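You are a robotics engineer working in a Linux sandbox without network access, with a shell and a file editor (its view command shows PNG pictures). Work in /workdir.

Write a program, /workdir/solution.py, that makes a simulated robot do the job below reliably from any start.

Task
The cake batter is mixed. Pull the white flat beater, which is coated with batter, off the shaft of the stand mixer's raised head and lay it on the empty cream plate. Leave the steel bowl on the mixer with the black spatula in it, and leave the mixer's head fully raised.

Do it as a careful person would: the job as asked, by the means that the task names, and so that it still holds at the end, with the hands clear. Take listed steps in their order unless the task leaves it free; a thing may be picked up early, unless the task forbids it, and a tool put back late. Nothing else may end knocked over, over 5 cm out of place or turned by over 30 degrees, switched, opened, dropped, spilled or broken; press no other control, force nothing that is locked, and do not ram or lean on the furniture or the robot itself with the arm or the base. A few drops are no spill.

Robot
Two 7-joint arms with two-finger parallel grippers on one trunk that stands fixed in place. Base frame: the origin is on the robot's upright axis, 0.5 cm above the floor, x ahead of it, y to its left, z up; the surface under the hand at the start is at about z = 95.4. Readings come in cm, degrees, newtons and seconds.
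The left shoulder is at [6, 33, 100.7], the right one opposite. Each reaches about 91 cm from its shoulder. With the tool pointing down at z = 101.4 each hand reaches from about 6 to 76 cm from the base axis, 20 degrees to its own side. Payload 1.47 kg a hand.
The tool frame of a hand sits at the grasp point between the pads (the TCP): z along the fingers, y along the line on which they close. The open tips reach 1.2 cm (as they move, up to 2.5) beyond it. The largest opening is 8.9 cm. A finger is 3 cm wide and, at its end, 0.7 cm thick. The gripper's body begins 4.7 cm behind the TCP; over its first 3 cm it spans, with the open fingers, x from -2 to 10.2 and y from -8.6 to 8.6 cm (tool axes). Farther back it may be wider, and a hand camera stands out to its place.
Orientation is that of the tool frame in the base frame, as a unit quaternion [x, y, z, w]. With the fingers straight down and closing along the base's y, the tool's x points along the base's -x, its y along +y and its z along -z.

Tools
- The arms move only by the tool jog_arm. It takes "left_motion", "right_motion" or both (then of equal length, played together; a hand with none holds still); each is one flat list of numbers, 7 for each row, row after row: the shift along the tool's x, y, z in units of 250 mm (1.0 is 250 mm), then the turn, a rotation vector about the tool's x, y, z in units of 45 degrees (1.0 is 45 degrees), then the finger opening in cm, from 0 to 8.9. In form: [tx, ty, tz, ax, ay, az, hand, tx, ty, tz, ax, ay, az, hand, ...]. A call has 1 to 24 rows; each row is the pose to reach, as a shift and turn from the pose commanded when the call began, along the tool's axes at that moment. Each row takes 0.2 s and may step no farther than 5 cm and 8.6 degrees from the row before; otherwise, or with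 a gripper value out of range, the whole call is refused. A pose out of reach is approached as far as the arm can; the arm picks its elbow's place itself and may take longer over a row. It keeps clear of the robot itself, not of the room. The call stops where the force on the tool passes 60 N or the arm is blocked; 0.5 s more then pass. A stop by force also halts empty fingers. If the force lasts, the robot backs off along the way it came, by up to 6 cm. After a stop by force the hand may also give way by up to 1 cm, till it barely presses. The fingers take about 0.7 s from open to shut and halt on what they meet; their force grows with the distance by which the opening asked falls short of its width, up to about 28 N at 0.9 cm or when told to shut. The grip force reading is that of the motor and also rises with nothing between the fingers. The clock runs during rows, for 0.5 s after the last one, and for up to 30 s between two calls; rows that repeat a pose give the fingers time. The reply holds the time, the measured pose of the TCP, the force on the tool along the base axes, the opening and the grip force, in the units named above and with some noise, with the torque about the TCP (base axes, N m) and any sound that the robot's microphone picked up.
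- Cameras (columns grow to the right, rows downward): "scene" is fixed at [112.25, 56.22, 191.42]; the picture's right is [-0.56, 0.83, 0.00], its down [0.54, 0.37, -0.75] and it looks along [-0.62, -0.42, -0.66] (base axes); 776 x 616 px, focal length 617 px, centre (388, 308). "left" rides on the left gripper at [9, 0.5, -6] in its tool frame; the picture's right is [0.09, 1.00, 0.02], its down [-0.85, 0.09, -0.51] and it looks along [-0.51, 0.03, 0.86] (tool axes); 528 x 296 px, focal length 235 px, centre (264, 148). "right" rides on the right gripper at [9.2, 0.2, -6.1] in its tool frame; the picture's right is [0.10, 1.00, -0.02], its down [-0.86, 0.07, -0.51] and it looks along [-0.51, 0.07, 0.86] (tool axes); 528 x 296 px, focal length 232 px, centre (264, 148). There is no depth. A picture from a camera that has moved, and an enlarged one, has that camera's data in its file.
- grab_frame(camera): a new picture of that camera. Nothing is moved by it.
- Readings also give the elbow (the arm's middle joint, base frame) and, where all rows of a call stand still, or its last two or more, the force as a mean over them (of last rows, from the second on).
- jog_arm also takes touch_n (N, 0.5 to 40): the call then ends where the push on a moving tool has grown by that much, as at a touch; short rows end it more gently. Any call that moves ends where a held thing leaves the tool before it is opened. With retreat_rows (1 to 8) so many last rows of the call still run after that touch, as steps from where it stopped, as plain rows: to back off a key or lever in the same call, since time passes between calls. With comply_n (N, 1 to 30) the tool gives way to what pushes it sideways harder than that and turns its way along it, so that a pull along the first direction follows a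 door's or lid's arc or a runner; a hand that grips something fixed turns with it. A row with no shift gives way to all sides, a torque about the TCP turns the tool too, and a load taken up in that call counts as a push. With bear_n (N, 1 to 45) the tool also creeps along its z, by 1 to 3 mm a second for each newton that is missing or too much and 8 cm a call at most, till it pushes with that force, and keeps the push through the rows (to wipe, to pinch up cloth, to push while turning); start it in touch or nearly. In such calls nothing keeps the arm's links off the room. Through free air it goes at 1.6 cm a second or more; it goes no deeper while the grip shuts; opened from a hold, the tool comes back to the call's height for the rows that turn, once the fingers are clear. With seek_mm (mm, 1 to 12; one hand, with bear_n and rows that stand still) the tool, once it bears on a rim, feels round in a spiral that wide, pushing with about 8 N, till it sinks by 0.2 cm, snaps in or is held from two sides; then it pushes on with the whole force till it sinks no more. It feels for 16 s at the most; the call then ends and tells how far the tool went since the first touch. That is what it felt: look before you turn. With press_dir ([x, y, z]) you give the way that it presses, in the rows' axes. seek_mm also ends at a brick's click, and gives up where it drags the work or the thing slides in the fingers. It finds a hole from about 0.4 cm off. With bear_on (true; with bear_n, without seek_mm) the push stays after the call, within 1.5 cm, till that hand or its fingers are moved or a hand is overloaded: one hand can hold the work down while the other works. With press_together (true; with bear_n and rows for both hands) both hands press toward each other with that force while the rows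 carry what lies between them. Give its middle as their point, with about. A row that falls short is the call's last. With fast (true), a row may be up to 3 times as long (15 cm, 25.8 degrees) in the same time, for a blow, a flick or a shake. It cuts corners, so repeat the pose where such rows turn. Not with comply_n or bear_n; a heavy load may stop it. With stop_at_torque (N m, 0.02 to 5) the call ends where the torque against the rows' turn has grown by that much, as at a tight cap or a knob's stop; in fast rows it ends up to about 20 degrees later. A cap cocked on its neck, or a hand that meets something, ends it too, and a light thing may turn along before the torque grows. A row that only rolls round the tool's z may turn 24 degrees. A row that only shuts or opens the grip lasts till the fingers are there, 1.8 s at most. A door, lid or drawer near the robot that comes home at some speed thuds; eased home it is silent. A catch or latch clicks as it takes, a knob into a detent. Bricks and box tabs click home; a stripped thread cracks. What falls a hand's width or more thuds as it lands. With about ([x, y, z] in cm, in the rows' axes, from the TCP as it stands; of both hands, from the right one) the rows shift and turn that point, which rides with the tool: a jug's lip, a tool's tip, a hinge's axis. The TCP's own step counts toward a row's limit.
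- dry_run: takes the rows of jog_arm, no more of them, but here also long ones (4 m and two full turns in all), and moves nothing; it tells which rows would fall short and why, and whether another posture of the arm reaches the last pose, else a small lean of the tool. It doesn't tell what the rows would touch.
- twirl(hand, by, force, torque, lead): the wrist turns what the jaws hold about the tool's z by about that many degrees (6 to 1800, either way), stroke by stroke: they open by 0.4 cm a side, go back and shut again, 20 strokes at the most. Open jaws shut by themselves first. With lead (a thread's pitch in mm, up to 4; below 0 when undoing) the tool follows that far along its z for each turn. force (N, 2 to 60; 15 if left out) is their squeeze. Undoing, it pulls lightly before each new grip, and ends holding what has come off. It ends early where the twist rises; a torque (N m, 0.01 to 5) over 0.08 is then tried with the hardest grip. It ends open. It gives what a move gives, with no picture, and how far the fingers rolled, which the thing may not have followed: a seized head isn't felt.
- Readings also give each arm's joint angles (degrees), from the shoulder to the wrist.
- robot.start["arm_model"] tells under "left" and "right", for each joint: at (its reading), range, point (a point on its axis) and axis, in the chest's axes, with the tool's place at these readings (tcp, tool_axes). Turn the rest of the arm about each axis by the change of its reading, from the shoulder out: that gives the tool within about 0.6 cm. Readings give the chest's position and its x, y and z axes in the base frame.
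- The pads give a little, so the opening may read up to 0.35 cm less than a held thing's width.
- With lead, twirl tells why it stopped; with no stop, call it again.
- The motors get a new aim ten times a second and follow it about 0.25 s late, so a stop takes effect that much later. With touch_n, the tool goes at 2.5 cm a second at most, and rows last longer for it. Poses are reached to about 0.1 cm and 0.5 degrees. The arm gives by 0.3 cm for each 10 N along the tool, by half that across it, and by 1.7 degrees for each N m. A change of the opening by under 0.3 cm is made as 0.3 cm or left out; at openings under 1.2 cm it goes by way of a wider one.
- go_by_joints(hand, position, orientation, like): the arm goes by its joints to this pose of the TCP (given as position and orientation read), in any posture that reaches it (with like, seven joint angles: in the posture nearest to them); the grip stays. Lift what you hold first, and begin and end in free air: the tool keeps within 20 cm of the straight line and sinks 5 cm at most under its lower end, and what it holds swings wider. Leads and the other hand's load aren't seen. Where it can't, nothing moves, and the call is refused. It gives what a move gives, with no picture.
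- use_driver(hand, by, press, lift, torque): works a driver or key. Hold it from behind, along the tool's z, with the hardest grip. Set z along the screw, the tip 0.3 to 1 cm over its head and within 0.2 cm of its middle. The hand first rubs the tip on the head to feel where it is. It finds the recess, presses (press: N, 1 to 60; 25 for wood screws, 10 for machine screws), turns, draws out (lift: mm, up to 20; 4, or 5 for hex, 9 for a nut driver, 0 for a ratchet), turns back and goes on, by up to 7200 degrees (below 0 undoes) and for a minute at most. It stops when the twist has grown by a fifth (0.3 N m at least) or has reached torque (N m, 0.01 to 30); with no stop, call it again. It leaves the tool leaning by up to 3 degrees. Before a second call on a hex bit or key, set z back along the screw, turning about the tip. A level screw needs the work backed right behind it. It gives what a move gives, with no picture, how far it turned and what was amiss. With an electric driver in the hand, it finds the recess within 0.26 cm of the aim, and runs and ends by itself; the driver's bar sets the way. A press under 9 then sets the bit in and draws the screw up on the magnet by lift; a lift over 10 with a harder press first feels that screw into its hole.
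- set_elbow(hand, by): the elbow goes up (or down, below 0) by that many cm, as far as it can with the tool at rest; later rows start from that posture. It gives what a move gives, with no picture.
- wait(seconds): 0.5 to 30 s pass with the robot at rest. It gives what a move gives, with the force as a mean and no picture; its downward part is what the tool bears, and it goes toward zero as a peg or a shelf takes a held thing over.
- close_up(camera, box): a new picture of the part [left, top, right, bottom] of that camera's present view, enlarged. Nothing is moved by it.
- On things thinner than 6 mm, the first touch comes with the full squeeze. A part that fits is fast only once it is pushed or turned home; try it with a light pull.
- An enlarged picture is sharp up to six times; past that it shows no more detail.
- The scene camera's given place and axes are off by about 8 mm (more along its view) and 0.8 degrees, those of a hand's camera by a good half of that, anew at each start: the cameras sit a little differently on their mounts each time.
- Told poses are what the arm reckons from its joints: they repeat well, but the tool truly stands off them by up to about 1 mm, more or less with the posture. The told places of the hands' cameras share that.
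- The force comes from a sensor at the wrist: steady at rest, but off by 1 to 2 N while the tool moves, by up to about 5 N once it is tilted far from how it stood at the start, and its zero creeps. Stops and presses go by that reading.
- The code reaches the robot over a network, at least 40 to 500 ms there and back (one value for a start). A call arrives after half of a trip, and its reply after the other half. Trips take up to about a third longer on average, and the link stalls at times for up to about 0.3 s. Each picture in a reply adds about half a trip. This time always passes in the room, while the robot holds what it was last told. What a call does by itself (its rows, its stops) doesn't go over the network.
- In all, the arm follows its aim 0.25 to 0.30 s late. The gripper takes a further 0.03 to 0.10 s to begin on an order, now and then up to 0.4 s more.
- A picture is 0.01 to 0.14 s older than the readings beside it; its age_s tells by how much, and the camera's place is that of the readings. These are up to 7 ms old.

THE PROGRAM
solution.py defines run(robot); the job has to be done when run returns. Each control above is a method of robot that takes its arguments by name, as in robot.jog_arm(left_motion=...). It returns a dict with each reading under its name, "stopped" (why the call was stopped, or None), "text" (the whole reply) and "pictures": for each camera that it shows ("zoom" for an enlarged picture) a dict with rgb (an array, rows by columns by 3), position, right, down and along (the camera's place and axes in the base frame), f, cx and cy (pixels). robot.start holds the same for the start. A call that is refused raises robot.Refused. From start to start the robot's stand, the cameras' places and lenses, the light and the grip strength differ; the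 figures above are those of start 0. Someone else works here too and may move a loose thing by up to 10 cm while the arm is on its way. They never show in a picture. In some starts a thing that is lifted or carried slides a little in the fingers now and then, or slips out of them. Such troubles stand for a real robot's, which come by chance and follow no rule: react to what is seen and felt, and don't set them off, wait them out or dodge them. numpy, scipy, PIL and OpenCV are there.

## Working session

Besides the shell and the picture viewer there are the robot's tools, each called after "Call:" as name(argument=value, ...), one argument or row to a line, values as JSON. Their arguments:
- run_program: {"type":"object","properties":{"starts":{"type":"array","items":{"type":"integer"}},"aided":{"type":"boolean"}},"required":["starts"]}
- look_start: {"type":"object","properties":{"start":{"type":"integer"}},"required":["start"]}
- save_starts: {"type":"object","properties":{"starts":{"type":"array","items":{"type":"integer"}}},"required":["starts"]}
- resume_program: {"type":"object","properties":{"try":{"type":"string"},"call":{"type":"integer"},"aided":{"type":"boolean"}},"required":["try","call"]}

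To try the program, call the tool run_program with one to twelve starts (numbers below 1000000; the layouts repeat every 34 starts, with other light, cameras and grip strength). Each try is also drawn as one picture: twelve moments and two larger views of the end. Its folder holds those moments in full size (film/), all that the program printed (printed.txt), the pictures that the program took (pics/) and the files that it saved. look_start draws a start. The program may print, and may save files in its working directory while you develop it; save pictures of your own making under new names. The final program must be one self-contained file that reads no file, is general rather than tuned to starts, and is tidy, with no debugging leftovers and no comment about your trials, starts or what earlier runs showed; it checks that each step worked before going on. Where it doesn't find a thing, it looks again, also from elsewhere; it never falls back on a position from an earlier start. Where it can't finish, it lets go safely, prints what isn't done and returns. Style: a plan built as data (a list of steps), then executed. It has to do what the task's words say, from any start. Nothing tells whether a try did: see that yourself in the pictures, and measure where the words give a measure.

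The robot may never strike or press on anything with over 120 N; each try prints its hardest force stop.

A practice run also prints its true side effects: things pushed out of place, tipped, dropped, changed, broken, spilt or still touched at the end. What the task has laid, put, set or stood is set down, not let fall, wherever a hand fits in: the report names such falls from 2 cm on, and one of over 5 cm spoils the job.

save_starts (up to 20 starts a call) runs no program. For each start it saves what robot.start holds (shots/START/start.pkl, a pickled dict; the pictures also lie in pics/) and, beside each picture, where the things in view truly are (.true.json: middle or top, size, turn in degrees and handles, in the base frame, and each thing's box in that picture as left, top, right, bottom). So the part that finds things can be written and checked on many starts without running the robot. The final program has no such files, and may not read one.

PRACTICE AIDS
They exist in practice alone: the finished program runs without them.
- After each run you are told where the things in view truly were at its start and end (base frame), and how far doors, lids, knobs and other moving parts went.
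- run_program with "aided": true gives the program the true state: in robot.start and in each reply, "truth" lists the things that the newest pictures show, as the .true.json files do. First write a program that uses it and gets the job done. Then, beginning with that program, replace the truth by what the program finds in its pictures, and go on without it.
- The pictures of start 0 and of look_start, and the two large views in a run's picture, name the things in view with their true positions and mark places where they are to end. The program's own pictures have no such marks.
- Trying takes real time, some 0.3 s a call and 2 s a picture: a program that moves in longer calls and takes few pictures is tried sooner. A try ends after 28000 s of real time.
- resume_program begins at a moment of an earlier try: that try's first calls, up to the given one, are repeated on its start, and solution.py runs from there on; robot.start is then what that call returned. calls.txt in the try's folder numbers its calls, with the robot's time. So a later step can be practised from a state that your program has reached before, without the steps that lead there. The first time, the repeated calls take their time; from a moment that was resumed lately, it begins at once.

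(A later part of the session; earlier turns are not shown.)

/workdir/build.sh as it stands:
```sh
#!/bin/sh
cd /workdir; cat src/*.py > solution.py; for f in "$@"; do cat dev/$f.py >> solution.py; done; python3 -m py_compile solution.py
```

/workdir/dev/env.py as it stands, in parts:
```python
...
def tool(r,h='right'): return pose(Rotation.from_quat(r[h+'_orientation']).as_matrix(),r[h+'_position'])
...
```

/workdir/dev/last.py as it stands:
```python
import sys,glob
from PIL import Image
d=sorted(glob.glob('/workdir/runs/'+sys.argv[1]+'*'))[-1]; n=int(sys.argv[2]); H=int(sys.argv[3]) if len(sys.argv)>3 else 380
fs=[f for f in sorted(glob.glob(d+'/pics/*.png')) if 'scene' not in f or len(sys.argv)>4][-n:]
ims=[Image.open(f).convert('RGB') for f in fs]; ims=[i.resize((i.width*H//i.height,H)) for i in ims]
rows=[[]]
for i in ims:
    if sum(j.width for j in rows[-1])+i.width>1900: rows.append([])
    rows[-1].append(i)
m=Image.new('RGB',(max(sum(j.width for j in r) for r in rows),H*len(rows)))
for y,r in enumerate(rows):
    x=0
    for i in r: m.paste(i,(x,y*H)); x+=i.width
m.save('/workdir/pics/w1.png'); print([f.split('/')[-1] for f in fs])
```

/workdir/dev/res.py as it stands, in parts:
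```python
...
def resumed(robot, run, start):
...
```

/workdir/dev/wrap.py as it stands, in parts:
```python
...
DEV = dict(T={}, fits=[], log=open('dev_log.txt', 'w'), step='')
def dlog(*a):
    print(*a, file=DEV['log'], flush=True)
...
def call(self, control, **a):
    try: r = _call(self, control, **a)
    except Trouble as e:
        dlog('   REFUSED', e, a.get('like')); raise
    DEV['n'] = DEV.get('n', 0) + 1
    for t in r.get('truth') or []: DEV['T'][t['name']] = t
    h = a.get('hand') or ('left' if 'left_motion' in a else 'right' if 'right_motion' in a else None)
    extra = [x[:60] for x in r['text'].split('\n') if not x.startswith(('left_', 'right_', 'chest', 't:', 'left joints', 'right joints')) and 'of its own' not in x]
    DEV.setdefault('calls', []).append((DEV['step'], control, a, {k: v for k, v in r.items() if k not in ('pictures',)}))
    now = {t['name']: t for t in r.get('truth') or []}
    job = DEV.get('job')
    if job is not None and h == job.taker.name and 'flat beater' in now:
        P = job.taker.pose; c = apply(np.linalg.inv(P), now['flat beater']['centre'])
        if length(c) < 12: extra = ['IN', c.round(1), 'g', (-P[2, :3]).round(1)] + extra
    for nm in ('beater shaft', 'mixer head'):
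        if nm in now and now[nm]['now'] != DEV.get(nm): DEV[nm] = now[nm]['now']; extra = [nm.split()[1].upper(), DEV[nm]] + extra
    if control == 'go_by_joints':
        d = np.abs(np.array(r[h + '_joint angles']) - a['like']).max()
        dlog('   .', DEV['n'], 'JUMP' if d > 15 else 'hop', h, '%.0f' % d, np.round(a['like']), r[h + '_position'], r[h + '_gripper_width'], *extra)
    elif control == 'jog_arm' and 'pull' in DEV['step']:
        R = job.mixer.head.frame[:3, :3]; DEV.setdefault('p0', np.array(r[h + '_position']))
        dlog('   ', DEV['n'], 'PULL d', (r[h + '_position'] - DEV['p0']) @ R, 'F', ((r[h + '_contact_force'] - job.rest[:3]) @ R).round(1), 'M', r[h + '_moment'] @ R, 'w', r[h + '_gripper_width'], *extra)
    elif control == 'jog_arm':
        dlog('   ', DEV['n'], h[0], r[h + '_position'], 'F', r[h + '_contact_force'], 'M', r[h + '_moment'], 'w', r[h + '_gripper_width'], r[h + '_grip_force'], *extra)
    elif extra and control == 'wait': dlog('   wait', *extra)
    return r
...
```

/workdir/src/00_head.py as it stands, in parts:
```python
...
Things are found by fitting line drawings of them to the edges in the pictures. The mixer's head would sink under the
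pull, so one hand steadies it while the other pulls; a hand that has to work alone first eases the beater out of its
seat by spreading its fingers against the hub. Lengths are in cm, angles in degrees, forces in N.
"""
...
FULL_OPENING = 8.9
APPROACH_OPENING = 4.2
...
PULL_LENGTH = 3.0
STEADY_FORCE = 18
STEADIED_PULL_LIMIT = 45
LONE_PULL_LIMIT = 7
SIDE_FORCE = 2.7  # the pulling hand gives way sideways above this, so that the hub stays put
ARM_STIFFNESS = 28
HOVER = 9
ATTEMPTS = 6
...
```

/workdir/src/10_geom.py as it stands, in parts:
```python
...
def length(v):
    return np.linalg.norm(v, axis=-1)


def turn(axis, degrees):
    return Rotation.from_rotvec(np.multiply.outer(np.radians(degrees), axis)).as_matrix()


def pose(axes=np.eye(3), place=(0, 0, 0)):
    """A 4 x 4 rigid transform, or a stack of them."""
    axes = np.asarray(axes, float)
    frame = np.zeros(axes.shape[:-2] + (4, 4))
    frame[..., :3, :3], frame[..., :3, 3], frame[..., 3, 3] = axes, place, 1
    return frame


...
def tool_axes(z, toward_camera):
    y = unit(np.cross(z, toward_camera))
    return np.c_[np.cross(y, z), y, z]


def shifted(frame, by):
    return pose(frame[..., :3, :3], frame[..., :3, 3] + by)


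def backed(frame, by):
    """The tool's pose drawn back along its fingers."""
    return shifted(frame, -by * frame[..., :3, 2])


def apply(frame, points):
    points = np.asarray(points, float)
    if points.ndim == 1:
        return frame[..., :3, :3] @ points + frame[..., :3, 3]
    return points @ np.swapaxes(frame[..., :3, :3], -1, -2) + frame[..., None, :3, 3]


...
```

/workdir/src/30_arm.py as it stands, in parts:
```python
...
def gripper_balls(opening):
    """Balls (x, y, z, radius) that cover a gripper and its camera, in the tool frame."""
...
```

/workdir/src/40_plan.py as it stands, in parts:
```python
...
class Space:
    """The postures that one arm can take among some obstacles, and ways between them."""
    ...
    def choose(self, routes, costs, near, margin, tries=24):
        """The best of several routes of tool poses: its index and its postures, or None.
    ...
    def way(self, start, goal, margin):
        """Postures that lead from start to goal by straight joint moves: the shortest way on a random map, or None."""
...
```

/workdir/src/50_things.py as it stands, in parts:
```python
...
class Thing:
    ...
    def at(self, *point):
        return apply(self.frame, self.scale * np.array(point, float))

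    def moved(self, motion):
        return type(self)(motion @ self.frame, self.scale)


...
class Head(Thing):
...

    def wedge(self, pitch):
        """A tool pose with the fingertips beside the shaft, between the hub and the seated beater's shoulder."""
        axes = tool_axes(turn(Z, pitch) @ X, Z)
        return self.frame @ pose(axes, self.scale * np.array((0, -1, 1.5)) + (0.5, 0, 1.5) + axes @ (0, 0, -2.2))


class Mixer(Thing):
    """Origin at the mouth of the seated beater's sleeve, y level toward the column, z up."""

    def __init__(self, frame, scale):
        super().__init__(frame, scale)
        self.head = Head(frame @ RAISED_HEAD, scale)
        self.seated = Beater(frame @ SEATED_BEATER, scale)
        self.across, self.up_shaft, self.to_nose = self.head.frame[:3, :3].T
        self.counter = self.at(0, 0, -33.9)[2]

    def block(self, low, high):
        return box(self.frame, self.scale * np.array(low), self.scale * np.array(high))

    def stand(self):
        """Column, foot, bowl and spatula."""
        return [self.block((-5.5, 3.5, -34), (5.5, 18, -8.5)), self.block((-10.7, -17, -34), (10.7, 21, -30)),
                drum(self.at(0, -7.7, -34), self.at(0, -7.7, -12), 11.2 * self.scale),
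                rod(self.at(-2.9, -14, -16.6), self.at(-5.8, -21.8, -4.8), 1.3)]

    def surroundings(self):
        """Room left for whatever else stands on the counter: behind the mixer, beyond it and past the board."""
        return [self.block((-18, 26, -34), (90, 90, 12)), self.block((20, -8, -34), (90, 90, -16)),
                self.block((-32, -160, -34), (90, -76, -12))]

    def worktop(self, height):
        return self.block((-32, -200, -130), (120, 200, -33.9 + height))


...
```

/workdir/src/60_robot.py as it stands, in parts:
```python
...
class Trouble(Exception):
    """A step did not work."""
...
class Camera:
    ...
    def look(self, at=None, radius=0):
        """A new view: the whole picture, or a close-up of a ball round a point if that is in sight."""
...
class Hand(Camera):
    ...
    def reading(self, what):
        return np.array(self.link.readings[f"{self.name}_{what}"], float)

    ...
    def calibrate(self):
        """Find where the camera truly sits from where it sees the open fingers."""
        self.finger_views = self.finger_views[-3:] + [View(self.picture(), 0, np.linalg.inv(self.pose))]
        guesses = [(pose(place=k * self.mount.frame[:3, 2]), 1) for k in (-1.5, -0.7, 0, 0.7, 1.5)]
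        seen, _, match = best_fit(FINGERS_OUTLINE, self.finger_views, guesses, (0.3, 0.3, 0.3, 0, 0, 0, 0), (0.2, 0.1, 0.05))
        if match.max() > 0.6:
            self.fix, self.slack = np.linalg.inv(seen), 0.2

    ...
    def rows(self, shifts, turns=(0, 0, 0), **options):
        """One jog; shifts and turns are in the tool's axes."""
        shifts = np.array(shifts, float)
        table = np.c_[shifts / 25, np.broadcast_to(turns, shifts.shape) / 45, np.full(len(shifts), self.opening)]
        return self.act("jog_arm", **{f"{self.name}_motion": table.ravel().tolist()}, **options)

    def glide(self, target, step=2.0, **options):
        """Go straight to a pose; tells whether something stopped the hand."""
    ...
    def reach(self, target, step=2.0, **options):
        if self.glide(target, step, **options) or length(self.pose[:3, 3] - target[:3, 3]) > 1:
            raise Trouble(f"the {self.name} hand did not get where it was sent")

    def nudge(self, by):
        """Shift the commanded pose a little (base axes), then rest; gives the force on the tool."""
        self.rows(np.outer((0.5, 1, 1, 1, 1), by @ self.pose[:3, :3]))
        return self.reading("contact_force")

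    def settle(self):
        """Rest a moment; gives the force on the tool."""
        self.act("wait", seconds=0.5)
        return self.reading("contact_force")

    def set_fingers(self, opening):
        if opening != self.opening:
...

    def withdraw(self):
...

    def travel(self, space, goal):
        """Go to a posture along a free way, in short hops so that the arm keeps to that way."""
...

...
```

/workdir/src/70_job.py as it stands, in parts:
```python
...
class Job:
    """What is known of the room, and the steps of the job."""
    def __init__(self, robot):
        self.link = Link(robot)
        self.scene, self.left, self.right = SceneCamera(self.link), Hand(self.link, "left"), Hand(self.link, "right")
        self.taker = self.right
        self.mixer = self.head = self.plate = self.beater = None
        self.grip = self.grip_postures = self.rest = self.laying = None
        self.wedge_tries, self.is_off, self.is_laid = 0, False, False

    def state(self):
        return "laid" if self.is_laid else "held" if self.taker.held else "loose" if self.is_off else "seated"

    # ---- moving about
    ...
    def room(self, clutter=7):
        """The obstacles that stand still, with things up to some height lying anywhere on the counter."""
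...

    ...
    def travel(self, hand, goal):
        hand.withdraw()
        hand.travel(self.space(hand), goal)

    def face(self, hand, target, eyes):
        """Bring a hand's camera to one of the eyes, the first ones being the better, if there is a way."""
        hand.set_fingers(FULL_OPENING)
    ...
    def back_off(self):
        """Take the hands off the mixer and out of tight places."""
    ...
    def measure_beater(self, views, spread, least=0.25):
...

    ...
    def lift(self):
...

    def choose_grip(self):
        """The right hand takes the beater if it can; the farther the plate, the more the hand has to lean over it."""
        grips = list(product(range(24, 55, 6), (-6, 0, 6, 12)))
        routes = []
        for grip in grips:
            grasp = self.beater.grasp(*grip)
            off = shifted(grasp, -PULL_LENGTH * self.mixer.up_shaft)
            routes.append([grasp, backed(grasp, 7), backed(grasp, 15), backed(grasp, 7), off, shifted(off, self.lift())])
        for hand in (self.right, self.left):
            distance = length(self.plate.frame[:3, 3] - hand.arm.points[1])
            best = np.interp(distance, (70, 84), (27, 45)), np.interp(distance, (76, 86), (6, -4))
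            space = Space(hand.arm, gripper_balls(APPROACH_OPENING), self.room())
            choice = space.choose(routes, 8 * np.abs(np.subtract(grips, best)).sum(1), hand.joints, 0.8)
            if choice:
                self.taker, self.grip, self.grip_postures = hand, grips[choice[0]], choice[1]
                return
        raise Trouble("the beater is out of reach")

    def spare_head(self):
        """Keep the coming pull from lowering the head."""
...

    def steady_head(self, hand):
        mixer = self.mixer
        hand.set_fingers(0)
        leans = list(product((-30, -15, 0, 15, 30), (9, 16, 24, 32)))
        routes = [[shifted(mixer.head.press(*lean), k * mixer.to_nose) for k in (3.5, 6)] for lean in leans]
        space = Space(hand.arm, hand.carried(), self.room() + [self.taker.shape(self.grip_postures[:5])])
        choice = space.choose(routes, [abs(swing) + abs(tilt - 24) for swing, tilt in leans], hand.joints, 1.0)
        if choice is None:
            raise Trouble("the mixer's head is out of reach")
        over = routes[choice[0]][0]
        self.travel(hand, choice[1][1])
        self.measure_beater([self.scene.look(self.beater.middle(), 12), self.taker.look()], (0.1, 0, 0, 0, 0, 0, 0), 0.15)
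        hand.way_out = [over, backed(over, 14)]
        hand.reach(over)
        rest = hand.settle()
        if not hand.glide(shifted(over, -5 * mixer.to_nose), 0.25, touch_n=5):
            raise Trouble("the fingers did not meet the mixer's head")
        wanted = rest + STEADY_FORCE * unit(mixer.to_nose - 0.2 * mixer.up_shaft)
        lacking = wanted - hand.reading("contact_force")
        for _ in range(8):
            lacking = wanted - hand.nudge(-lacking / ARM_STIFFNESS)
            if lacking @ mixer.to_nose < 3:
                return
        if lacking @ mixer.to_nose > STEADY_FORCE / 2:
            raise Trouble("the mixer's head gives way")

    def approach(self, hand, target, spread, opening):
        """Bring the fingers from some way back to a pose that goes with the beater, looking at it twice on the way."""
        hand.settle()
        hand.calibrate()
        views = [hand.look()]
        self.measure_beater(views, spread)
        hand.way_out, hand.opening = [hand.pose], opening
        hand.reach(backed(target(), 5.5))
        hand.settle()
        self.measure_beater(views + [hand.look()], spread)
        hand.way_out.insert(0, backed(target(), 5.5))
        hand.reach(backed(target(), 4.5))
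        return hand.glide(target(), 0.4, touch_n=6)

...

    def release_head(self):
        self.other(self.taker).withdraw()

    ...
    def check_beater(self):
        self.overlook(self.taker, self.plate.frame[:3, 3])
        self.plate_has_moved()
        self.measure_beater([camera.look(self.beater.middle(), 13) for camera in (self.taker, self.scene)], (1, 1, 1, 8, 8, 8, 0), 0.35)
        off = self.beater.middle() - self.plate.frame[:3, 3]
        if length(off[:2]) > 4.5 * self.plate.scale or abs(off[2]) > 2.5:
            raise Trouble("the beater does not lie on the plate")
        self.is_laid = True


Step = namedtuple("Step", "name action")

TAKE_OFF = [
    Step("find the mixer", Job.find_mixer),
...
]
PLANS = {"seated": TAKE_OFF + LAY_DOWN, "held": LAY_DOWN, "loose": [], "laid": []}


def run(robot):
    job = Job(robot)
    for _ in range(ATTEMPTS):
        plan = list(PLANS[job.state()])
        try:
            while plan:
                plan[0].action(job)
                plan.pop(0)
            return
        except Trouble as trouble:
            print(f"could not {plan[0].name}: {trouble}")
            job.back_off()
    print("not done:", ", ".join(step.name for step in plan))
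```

```bash
cd /workdir
cat > dev/y4.py <<'EOF'
def run(robot):
    job = resumed(robot, '021_start2', 2); h = job.left; H = job.head.frame[:3, :3]; s = job.mixer.scale
    O = job.beater.at(0, -1.5, 0) + 1.5 * s * H[:, 1]
    T = {}; c0 = np.array([76.1, 27.4, 126.0]); h.opening = 2.59
    corner = np.array([-1.5, -(3.6 / 2 + 0.7), 2.3]); axes = H @ tool_axes(turn(Z, 12) @ X, turn(X, -12) @ Z)
    corner[1] *= np.sign(axes[:, 1] @ H[:, 1])
    def show(tag=''):
        L = job.link.readings; T.update({t['name']: t for t in L['truth']}); b = T['flat beater']
        print(tag, (apply(h.pose, corner) - O) @ H, '%.2f' % h.opening, L['left_gripper_width'], L['left_grip_force'], ((L['left_contact_force'] - F0) @ H).round(1), T.get('mixer head', {}).get('now'), '%.0f' % (T['mixer gear hub']['now'] * 2.4), ((b['centre'] - c0) @ H).round(1), b['yaw'], [x for x in L['text'].split('\n') if 'heard' in x])
    def tip(x, u, w): return pose(axes, O + H @ (x, u, w) - axes @ corner)
    goal = tip(0.9, -3.2, 1.25)
    h.reach(backed(goal, 5), 1); F0 = h.settle(); show('pre')
    print(h.glide(goal, .3, touch_n=4)); show('in')
    h.look(); job.scene.look(O, 7)
    for g in np.arange(2.95, 5.6, 0.33):
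        h.set_fingers(g); show()
        if 'pop' in job.link.readings['text'] or (T['flat beater']['centre'] - c0) @ H[:, 1] < -0.5: break
        h.nudge((h.reading('contact_force') - F0) @ H[:, 1] / 15 * H[:, 1])
        if 'pop' in job.link.readings['text']: break
    h.look(); job.scene.look(O, 7)
    h.set_fingers(2.6); show(); h.settle(); h.look(); show()
EOF
./build.sh res y4
```

```text
(no output)
```

Call:
resume_program(
  try="021_start2",
  call=45,
  aided=true,
)

```text
start 2: the program ran to its end; ended at 90 s after 30 calls; force stops 0; side effects: mixer planet is still touched; picture: runs/031_start2/film.png
truly, at the start (base frame, cm): flat beater middle [76.1, 27.4, 126.0], turned 50.0 degrees; cream side plate middle [80.6, -9.0, 98.3], turned 51.0 degrees; vanilla bottle cap middle [54.9, -62.6, 114.7], turned 176.0 degrees; vanilla bottle middle [54.9, -62.6, 105.6], turned 176.0 degrees; wire whisk middle [66.1, -34.0, 98.8], turned 114.0 degrees
truly, at the end (base frame, cm): flat beater middle [76.3, 27.9, 125.3], turned 59.0 degrees; cream side plate middle [80.6, -9.0, 98.3], turned 51.0 degrees; beater shaft middle [76.0, 34.3, 130.5], turned to -4.9 degrees (shut 0.0, open 360.0); mixer gear hub middle [75.9, 35.3, 133.0], turned to -2.0 degrees (shut 0.0, open 360.0); mixer head middle [75.6, 46.2, 129.3], turned to 57.0 degrees (shut 0.0, open 57.0); mixer speed dial middle [83.0, 47.1, 131.1], turned to 0.0 degrees (shut 0.0, open 180.0); rubber spatula middle [73.4, 19.6, 113.5], turned -109.0 degrees; steel mixing bowl middle [76.1, 26.0, 108.6], turned 84.0 degrees; stand mixer middle [75.8, 35.9, 108.3], turned 92.0 degrees; wire whisk middle [66.1, -34.0, 98.8], turned 114.0 degrees; plastic chopping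 board middle [72.7, -14.5, 96.7], turned 85.0 degrees; vanilla bottle cap middle [54.9, -62.6, 114.7], turned 176.0 degrees; glass mixing bowl middle [90.4, -50.2, 101.4], turned 25.0 degrees
truly, parts that move: beater shaft turns from 0 (shut) to 360 (open) degrees: 0 at the start, -4.9 to 0 on the way, -4.9 at the end; mixer gear hub turns from 0 (shut) to 360 (open) degrees: 0 at the start, -2 to 0 on the way, -2 at the end; mixer head turns from 0 (shut) to 57 (open) degrees: 57 at the start, 57 to 57 on the way, 57 at the end; mixer speed dial turns from 0 (shut) to 180 (open) degrees: 0 at the start, 0 to 0 on the way, 0 at the end
pre [-4.03 -4.29  1.27] 2.59 2.59 0.1 [0. 0. 0.] 57.0 0 [0. 0. 0.] 50.0 []
False
in [ 0.9  -3.43  1.27] 2.59 2.53 0.1 [-1.7 -2.6 -0.5] 57.0 0 [0. 0. 0.] 50.0 []
 [ 0.91 -3.36  1.27] 2.95 2.91 0.0 [-0.3 -2.8  0. ] 57.0 -0 [ 0.   0.1 -0.4] 52.0 []
 [ 0.95 -3.48  1.28] 3.28 3.23 0.1 [ 0.4 -1.7  0.2] 57.0 -0 [ 0.1  0.1 -0.6] 54.0 []
 [ 0.97 -3.44  1.25] 3.61 3.55 0.0 [ 0.5  0.8 -0.3] 57.0 -1 [ 0.2  0.  -0.7] 55.0 []
 [ 0.98 -3.4   1.22] 3.94 3.84 0.0 [ 0.8  2.1 -0.4] 57.0 -1 [ 0.2  0.1 -0.8] 56.0 []
 [ 1.02 -3.39  1.2 ] 4.27 4.13 0.1 [ 3.2 -0.8  1.4] 57.0 -2 [ 0.2  0.  -0.9] 57.0 []
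 [ 1.1  -3.41  1.21] 4.60 4.45 0.0 [ 5.  -0.1  0.7] 57.0 -3 [ 0.2  0.  -0.9] 58.0 []
 [ 1.17 -3.41  1.2 ] 4.93 4.77 0.0 [ 1.4 -0.1 -0. ] 57.0 -4 [ 0.2  0.1 -0.9] 59.0 []
 [ 1.18 -3.39  1.21] 5.26 5.09 0.1 [ 2.2  0.1 -0.1] 57.0 -5 [ 0.3  0.1 -0.9] 59.0 []
 [ 1.15 -3.33  1.22] 5.59 5.57 0.0 [ 1.7  1.2 -0.1] 57.0 -5 [ 0.3  0.  -0.9] 59.0 []
 [ 0.99 -3.42  1.33] 2.60 2.56 0.0 [ 0.1 -1.7  0.6] 57.0 -5 [ 0.2  0.  -0.9] 59.0 []
 [ 0.99 -3.38  1.32] 2.60 2.56 0.1 [-0.  -2.2  0.7] 57.0 -5 [ 0.2  0.  -0.9] 59.0 []
```

```bash
cd /workdir && python3 dev/last.py 031 5 330
```

```text
['060_left.png', '062_zoom.png', '085_left.png', '087_zoom.png', '090_left.png']
```

View /workdir/pics/w1.png

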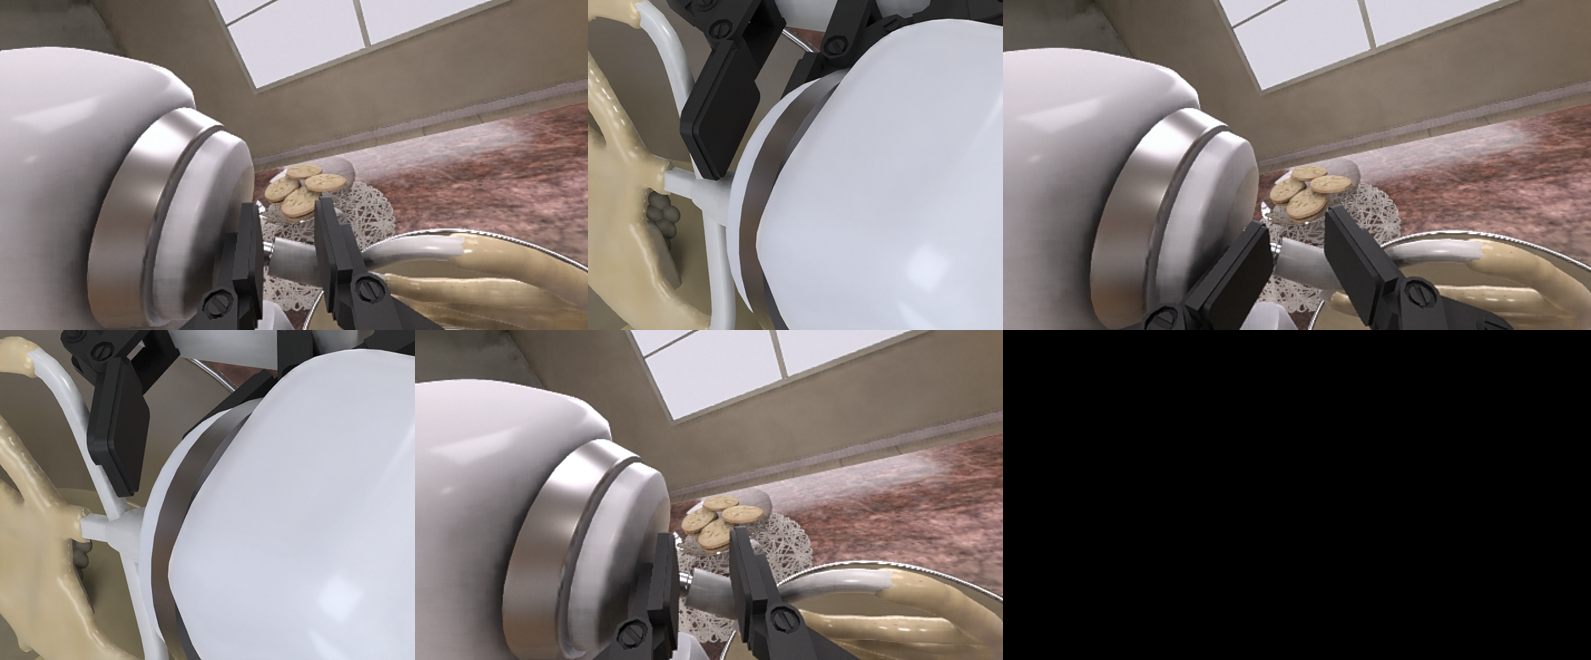

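```bash
cd /workdir
cat > dev/y2.py <<'EOF'
import numpy as np
from scipy.spatial.transform import Rotation
np.set_printoptions(precision=2, suppress=True)
def run(robot):
    o=robot.grab_frame(camera='scene'); s=robot.start
    T={t['name']:t for t in o['truth']}
    u=-np.array(T['mixer gear hub']['axis']); u*=np.sign(u[2])/np.linalg.norm(u)
    X=np.cross(u,[0,0,1]); X/=np.linalg.norm(X); H=np.c_[X,u,np.cross(X,u)]
    L=dict(s); A=1.1; c0=np.array([76.1,27.4,126.0])
    def Rm(): return Rotation.from_quat(L['left_orientation']).as_matrix()
    def P(): return L['left_position']+A*Rm()[:,2]
    def go(d,ry=0,g=0,**k):
        o=robot.jog_arm(left_motion=[float(x) for f in (.5,1,1,1,1) for x in (*(f*np.array(d)@Rm()/25),0,f*ry/45,0,g)],about=[0,0,A],**k); L.update(o)
    go([0,0,0],0,3); q=L['left_position']+.6*Rm()[:,2]; go(0.4*u-(A-.6)*Rm()[:,2],5,3); go([0,0,0],4,3)
    L.update(robot.jog_arm(left_motion=[float(x) for f in np.arange(1,16)*.1 for x in (*(f*u@Rm()/25),0,0,0,3)],touch_n=2.5)); print((P()-q)@H,L['stopped']); go(-.25*u,0,3)
    F0=np.array(L['left_contact_force']); M0=np.array(L['left_moment']); print(F0); go([0,0,0]); p0=P()
    def show(tag=''):
        T.update({t['name']:t for t in L['truth']})
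        print(tag,'%.1f'%np.degrees(np.arcsin(Rm()[:,2]@u)),(P()-p0)@H,((L['left_contact_force']-F0)@H).round(1),'M %.2f'%((L['left_moment']-M0)@Rm()[:,1]),L['left_gripper_width'],T['mixer head']['now'],'%.0f'%(T['mixer gear hub']['now']*2.4),((np.array(T['flat beater']['centre'])-c0)@H).round(1),'POP'*('pop' in L['text']))
    show()
    for k in range(26):
        F=(L['left_contact_force']-F0)@H; d=(P()-p0)@H
        if d[1]<-1.0 or 'pop' in L['text']: break
        go(H@[(F[0]-2)/40,(F[1]-7.5)/20,(F[2]+3)/20],0.9); show()
    go(-1.5*u); show()
EOF
cp dev/y2.py solution.py
```

```text
(no output)
```

Call:
resume_program(
  try="017_start2",
  call=51,
  aided=true,
)

```text
start 2: the program ran to its end; ended at 98 s after 25 calls; force stops 0; side effects: beater is still touched; picture: runs/032_start2/film.png
truly, at the start (base frame, cm): flat beater middle [76.1, 27.4, 126.0], turned 50.0 degrees; cream side plate middle [80.6, -9.0, 98.3], turned 51.0 degrees; vanilla bottle cap middle [54.9, -62.6, 114.7], turned 176.0 degrees; vanilla bottle middle [54.9, -62.6, 105.6], turned 176.0 degrees; wire whisk middle [66.1, -34.0, 98.8], turned 114.0 degrees
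truly, at the end (base frame, cm): flat beater middle [74.6, 24.5, 124.9], turned 50.0 degrees; cream side plate middle [80.6, -9.0, 98.3], turned 51.0 degrees; beater shaft middle [75.8, 34.3, 130.5], turned to 7.1 degrees (shut 0.0, open 360.0); mixer gear hub middle [75.9, 35.3, 133.0], turned to 3.0 degrees (shut 0.0, open 360.0); mixer head middle [75.6, 46.2, 129.3], turned to 57.0 degrees (shut 0.0, open 57.0); mixer speed dial middle [83.0, 47.1, 131.1], turned to 0.0 degrees (shut 0.0, open 180.0); rubber spatula middle [73.4, 19.6, 113.5], turned -109.0 degrees; steel mixing bowl middle [76.1, 26.0, 108.6], turned 84.0 degrees; stand mixer middle [75.8, 35.8, 108.3], turned 92.0 degrees; plastic chopping board middle [72.7, -14.5, 96.7], turned 85.0 degrees; wire whisk middle [66.1, -34.0, 98.8], turned 114.0 degrees; pistachio cookie middle [109.6, 45.8, 109.0], turned -136.0 degrees
truly, parts that move: beater shaft turns from 0 (shut) to 360 (open) degrees: 0.1 at the start, 0.1 to 7.1 on the way, 7.1 at the end; mixer gear hub turns from 0 (shut) to 360 (open) degrees: 0 at the start, 0 to 3 on the way, 3 at the end; mixer head turns from 0 (shut) to 57 (open) degrees: 57 at the start, 56.9 to 57 on the way, 57 at the end; mixer speed dial turns from 0 (shut) to 180 (open) degrees: 0 at the start, 0 to 0 on the way, 0 at the end
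[0.05 1.29 0.01] stopped in row 13 (left hand): the force on the tool changed by as much as was asked; the commanded pose now lies on the row's line, as far along as the tool got
[-0.9 -0.8 -0.4]
 -13.9 [0. 0. 0.] [-0.6  0.5 -0.3] M -0.00 2.05 57.0 0 [ 0.1  0.  -0.4] 
 -14.4 [-0.   -0.01 -0.  ] [ 0.6  3.3 -1.9] M -0.04 2.05 57.0 0 [ 0.   0.1 -0.3] 
 -14.8 [ 0. -0. -0.] [ 1.9  5.4 -2.9] M -0.08 2.05 57.0 0 [ 0.   0.1 -0.3] 
 -16.0 [ 0.   -0.02  0.  ] [ 2.5  6.  -1.7] M -0.16 1.98 57.0 0 [-0.1  0.  -0.1] 
 -16.8 [ 0.01 -0.02  0.  ] [ 3.2  6.8 -2.6] M -0.16 1.98 57.0 0 [-0.1  0.  -0.1] 
 -17.5 [ 0.01 -0.03  0.01] [ 1.4  7.1 -3. ] M -0.25 1.98 57.0 0 [-0.2  0.  -0.1] 
 -17.7 [ 0.   -0.03  0.01] [ 2.   6.3 -3.4] M -0.57 1.98 56.9 1 [-0.2  0.  -0.1] 
 -18.4 [-0.   -0.07  0.01] [ 2.   5.9 -3.2] M -0.79 1.98 57.0 2 [-0.3 -0.  -0.1] 
 -18.8 [-0.01 -0.09  0.01] [ 3.1  6.  -2.7] M -0.87 1.98 57.0 2 [-0.4 -0.  -0.1] 
 -20.0 [-0.01 -0.16  0.01] [ 2.5  5.9 -3.1] M -0.78 1.98 57.0 3 [-0.5 -0.1 -0. ] 
 -20.7 [-0.01 -0.2   0.01] [ 0.7  6.2 -4. ] M -0.83 1.98 57.0 3 [-0.6 -0.2  0. ] 
 -21.8 [-0.02 -0.28  0.  ] [ 0.6  6.8 -2.8] M -0.69 1.98 57.0 4 [-0.7 -0.3  0.1] 
 -22.1 [-0.02 -0.29 -0.01] [ 2.5  6.1 -2.8] M -1.08 1.95 57.0 4 [-0.8 -0.3  0.1] 
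 -23.1 [-0.04 -0.35  0.01] [-0.   6.1 -3. ] M -1.17 1.98 57.0 5 [-0.9 -0.4  0.1] 
 -23.3 [-0.04 -0.36  0.01] [ 3.   6.3 -3.2] M -1.48 1.98 57.0 6 [-0.9 -0.4  0.1] 
 -23.8 [-0.06 -0.37  0.04] [ 2.5  5.5 -3.4] M -1.84 1.98 57.0 6 [-0.9 -0.3  0.2] 
 -24.0 [-0.08 -0.39  0.04] [ 1.4  6.6 -3.3] M -1.85 1.98 57.0 6 [-1.  -0.4  0.3] 
 -29.2 [-0.06 -1.55  0.18] [-0.3  0.1  0.1] M -0.06 1.98 57.0 7 [-1.5 -1.5  0.6] POP
 -29.2 [-0.09 -3.07  0.2 ] [-0.3  0.2  0.1] M -0.03 1.98 57.0 7 [-1.6 -3.   0.6]
```

```bash
cd /workdir
python3 - <<'EOF'
import re
p='/workdir/src/70_job.py'; s=open(p).read()
a=s.index("    def choose_grip"); b=s.index("    def steady_head")
s=s[:a]+'''    def choose_grip(self):
        """The right hand takes the beater if it can; the farther the plate, the more the hand has to lean over it."""
        for hand, pitches in ((self.right, (-6, 0, 6, 12)), (self.left, (LEVER_PITCH,))):
            grips, routes = list(product(range(24, 55, 6), pitches)), []
            for grip in grips:
                grasp = self.beater.grasp(*grip)
                off = shifted(grasp, -PULL_LENGTH * self.mixer.up_shaft)
                routes.append([grasp, backed(grasp, 7), backed(grasp, 15), backed(grasp, 7), off, shifted(off, self.lift())])
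            distance = length(self.plate.frame[:3, 3] - hand.arm.points[1])
            best = np.interp(distance, (70, 84), (27, 45)), np.interp(distance, (76, 86), (6, -4))
            space = Space(hand.arm, gripper_balls(APPROACH_OPENING), self.room())
            choice = space.choose(routes, 8 * np.abs(np.subtract(grips, best)).sum(1), hand.joints, 0.8)
            if choice:
                self.taker, self.grip, self.grip_postures = hand, grips[choice[0]], choice[1]
                self.stage = "for both hands" if hand is self.right else "for one hand"
                return
        raise Trouble("the beater is out of reach")

'''+s[b:]
s=s.replace('''    def steady_head(self, hand):
        mixer = self.mixer
''','''    def steady_head(self):
        hand, mixer = self.left, self.mixer
''')
a=s.index("    def approach"); b=s.index("    def release_head")
s=s[:a]+'''    def reach_sleeve(self):
        """Bring the open fingers round the sleeve, looking at it twice on the way."""
        hand, views = self.taker, []
        hand.set_fingers(FULL_OPENING)
        self.travel(hand, self.grip_postures[2])
        hand.settle()
        hand.calibrate()
        hand.opening = APPROACH_OPENING
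        for back in (5.5, 4.5):
            views.append(hand.look())
            self.measure_beater(views, (0.4, 0.4, 0.4, 0, 2, 0, 0))
            hand.way_out.insert(0, hand.pose)
            hand.reach(backed(self.beater.grasp(*self.grip), back))
            hand.settle()
        if hand.glide(self.beater.grasp(*self.grip), 0.4, touch_n=6):
            raise Trouble("the fingers met something beside the sleeve")
        self.rest = hand.settle()

    def feel_for_hub(self):
        hand = self.taker
        hand.opening = 3
        hand.reach(backed(hand.pose, 0.6), 0.3)
        if not hand.glide(shifted(hand.pose, 2 * self.mixer.up_shaft), 0.1, touch_n=2.5):
            raise Trouble("the fingers did not meet the hub")

    def grip_sleeve(self):
        hand = self.taker
        hand.set_fingers(0)
        self.grasp = hand.pose
        if abs(hand.reading("gripper_width") - 2 * self.beater.scale) > 0.4:
            raise Trouble("the fingers did not close on the sleeve")

    def draw(self, by, tilt=0):
        """Draw the gripped sleeve a little down the shaft, giving way sideways; tells the pull and how far it has come."""
        hand, up = self.taker, self.mixer.up_shaft
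        load = hand.reading("contact_force") - self.rest
        side = load - (load @ up) * up - SIDE_FORCE * self.mixer.across
        load = hand.nudge(side / (1.5 * ARM_STIFFNESS) - by * up, tilt) - self.rest
        return load @ up, (apply(self.grasp, Z) - apply(hand.pose, Z)) @ up

    def give_up_pull(self):
        self.taker.nudge((self.taker.reading("contact_force") - self.rest) / ARM_STIFFNESS)
        self.taker.glide(self.grasp, 0.4)
        raise Trouble("the beater did not come off")

    def lever(self):
        """Rock the fingers on the hub's edge, which unseats the beater with no more pull than the head bears."""
        pull = 0
        for _ in range(22):
            pull, gone = self.draw((LONE_PULL - pull) / 20, 0.9)
            if gone > 1:
                return
        self.give_up_pull()

    def pull(self):
        limit = STEADIED_PULL if self.taker is self.right else LONE_PULL
        pull, gone = self.draw(0.15)
        for _ in range(45):
            if gone > PULL_LENGTH - 0.3 or pull > limit:
                break
            pull, gone = self.draw(0.15 if gone < 1.5 else PULL_LENGTH - gone)
        if pull > 2 or gone < 2:
            self.give_up_pull()
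        self.taker.held, self.taker.way_out, self.stage = self.beater.moved(np.linalg.inv(self.grasp)), [], "off"

'''+s[b:]
s=s.replace('''        self.grip = self.grip_postures = self.rest = self.laying = None
        self.wedge_tries, self.is_off, self.is_laid = 0, False, False
''','''        self.grip = self.grip_postures = self.grasp = self.rest = self.laying = None
        self.stage = "unseen"
''').replace('''        return "laid" if self.is_laid else "held" if self.taker.held else "loose" if self.is_off else "seated"
''','''        return "held" if self.taker.held else self.stage
''').replace("        self.is_laid = True\n",'        self.stage = "done"\n')
s=s.replace('''                hand.withdraw()

    # ---- finding''','''                hand.withdraw()
        if self.stage != "off":
            self.stage = "unseen"

    # ---- finding''')
s=s[:s.index("TAKE_OFF = [")]+'''PLANS = {
    "unseen": [
        Step("find the mixer", Job.find_mixer),
        Step("find the plate", Job.find_plate),
        Step("choose a grip", Job.choose_grip),
    ],
    "for both hands": [
        Step("steady the mixer's head", Job.steady_head),
        Step("reach for the beater's sleeve", Job.reach_sleeve),
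        Step("grip the sleeve", Job.grip_sleeve),
        Step("pull the beater off", Job.pull),
        Step("let go of the head", Job.release_head),
        Step("lift the beater clear", Job.lift_clear),
    ],
    "for one hand": [
        Step("reach for the beater's sleeve", Job.reach_sleeve),
        Step("feel for the hub", Job.feel_for_hub),
        Step("grip the sleeve", Job.grip_sleeve),
        Step("ease the beater out of its seat", Job.lever),
        Step("pull the beater off", Job.pull),
        Step("lift the beater clear", Job.lift_clear),
    ],
    "held": [
        Step("see how the beater is held", Job.measure_held),
        Step("make way", Job.make_way),
        Step("carry the beater to the plate", Job.carry),
        Step("line it up", Job.line_up),
        Step("lay it on the plate", Job.lay),
    ],
    "off": [
        Step("see that it lies there", Job.check_beater),
    ],
}


def run(robot):
    job, setbacks = Job(robot), 0
    while job.state() in PLANS and setbacks < ATTEMPTS:
        for step in PLANS[job.state()]:
            try:
                step.action(job)
            except Trouble as trouble:
                print(f"could not {step.name}: {trouble}")
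                setbacks += 1
                job.back_off()
                break
    if job.state() != "done":
        print("not done:", job.state())
'''
open(p,'w').write(s)
p='/workdir/src/60_robot.py'; s=open(p).read()
s=s.replace('''    def nudge(self, by):
        """Shift the commanded pose a little (base axes), then rest; gives the force on the tool."""
        self.rows(np.outer((0.5, 1, 1, 1, 1), by @ self.pose[:3, :3]))
''','''    def nudge(self, by, tilt=0):
        """Shift the commanded pose a little (base axes) and tilt it about the pads, then rest; gives the force."""
        shares = np.array((0.5, 1, 1, 1, 1))[:, None]
        self.rows(shares * (by @ self.pose[:3, :3]), shares * tilt * Y, about=[0, 0, 1])
''')
open(p,'w').write(s)
p='/workdir/src/50_things.py'; s=open(p).read()
a=s.index("\n    def wedge"); b=s.index("\n\nclass Mixer")
s=s[:a]+s[b:]
open(p,'w').write(s)
p='/workdir/src/00_head.py'; s=open(p).read()
s=s.replace('''STEADIED_PULL_LIMIT = 45
LONE_PULL_LIMIT = 7
SIDE_FORCE = 2.7  # the pulling hand gives way sideways above this, so that the hub stays put
''','''STEADIED_PULL = 45
LONE_PULL = 7.5  # what the raised head bears by itself
LEVER_PITCH = -13
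SIDE_FORCE = 3.8  # across the head while pulling: the arm then springs straight off the shaft
''').replace('''so one hand steadies it while the other pulls; a hand that has to work alone first eases the beater out of its
seat by spreading its fingers against the hub.''','''so one hand steadies it while the other pulls; a hand that has to work alone braces its fingers against the
mixer's hub as it pulls.''')
open(p,'w').write(s)
p='/workdir/dev/wrap.py'; s=open(p).read()
s=s.replace("'pull' in DEV['step']","('pull' in DEV['step'] or 'ease' in DEV['step'])")
s=s.replace("    for nm in ('beater shaft', 'mixer head'):","""    for nm, t in now.items():
        c0 = DEV.setdefault('c0', {}).setdefault((nm, tuple(t.get('size', ()))), t['centre'])
        if not any(w in nm for w in ('beater', 'biscuit', 'cookie')) and length(np.subtract(c0, t['centre'])) > 0.6:
            dlog('  TROUBLE? MOVED', nm, c0, t['centre'], 't', r['t']); DEV['c0'][nm, tuple(t.get('size', ()))] = t['centre']
    for nm in ('beater shaft', 'mixer head'):""")
open(p,'w').write(s)
EOF
./build.sh once wrap
```

```text
(no output)
```

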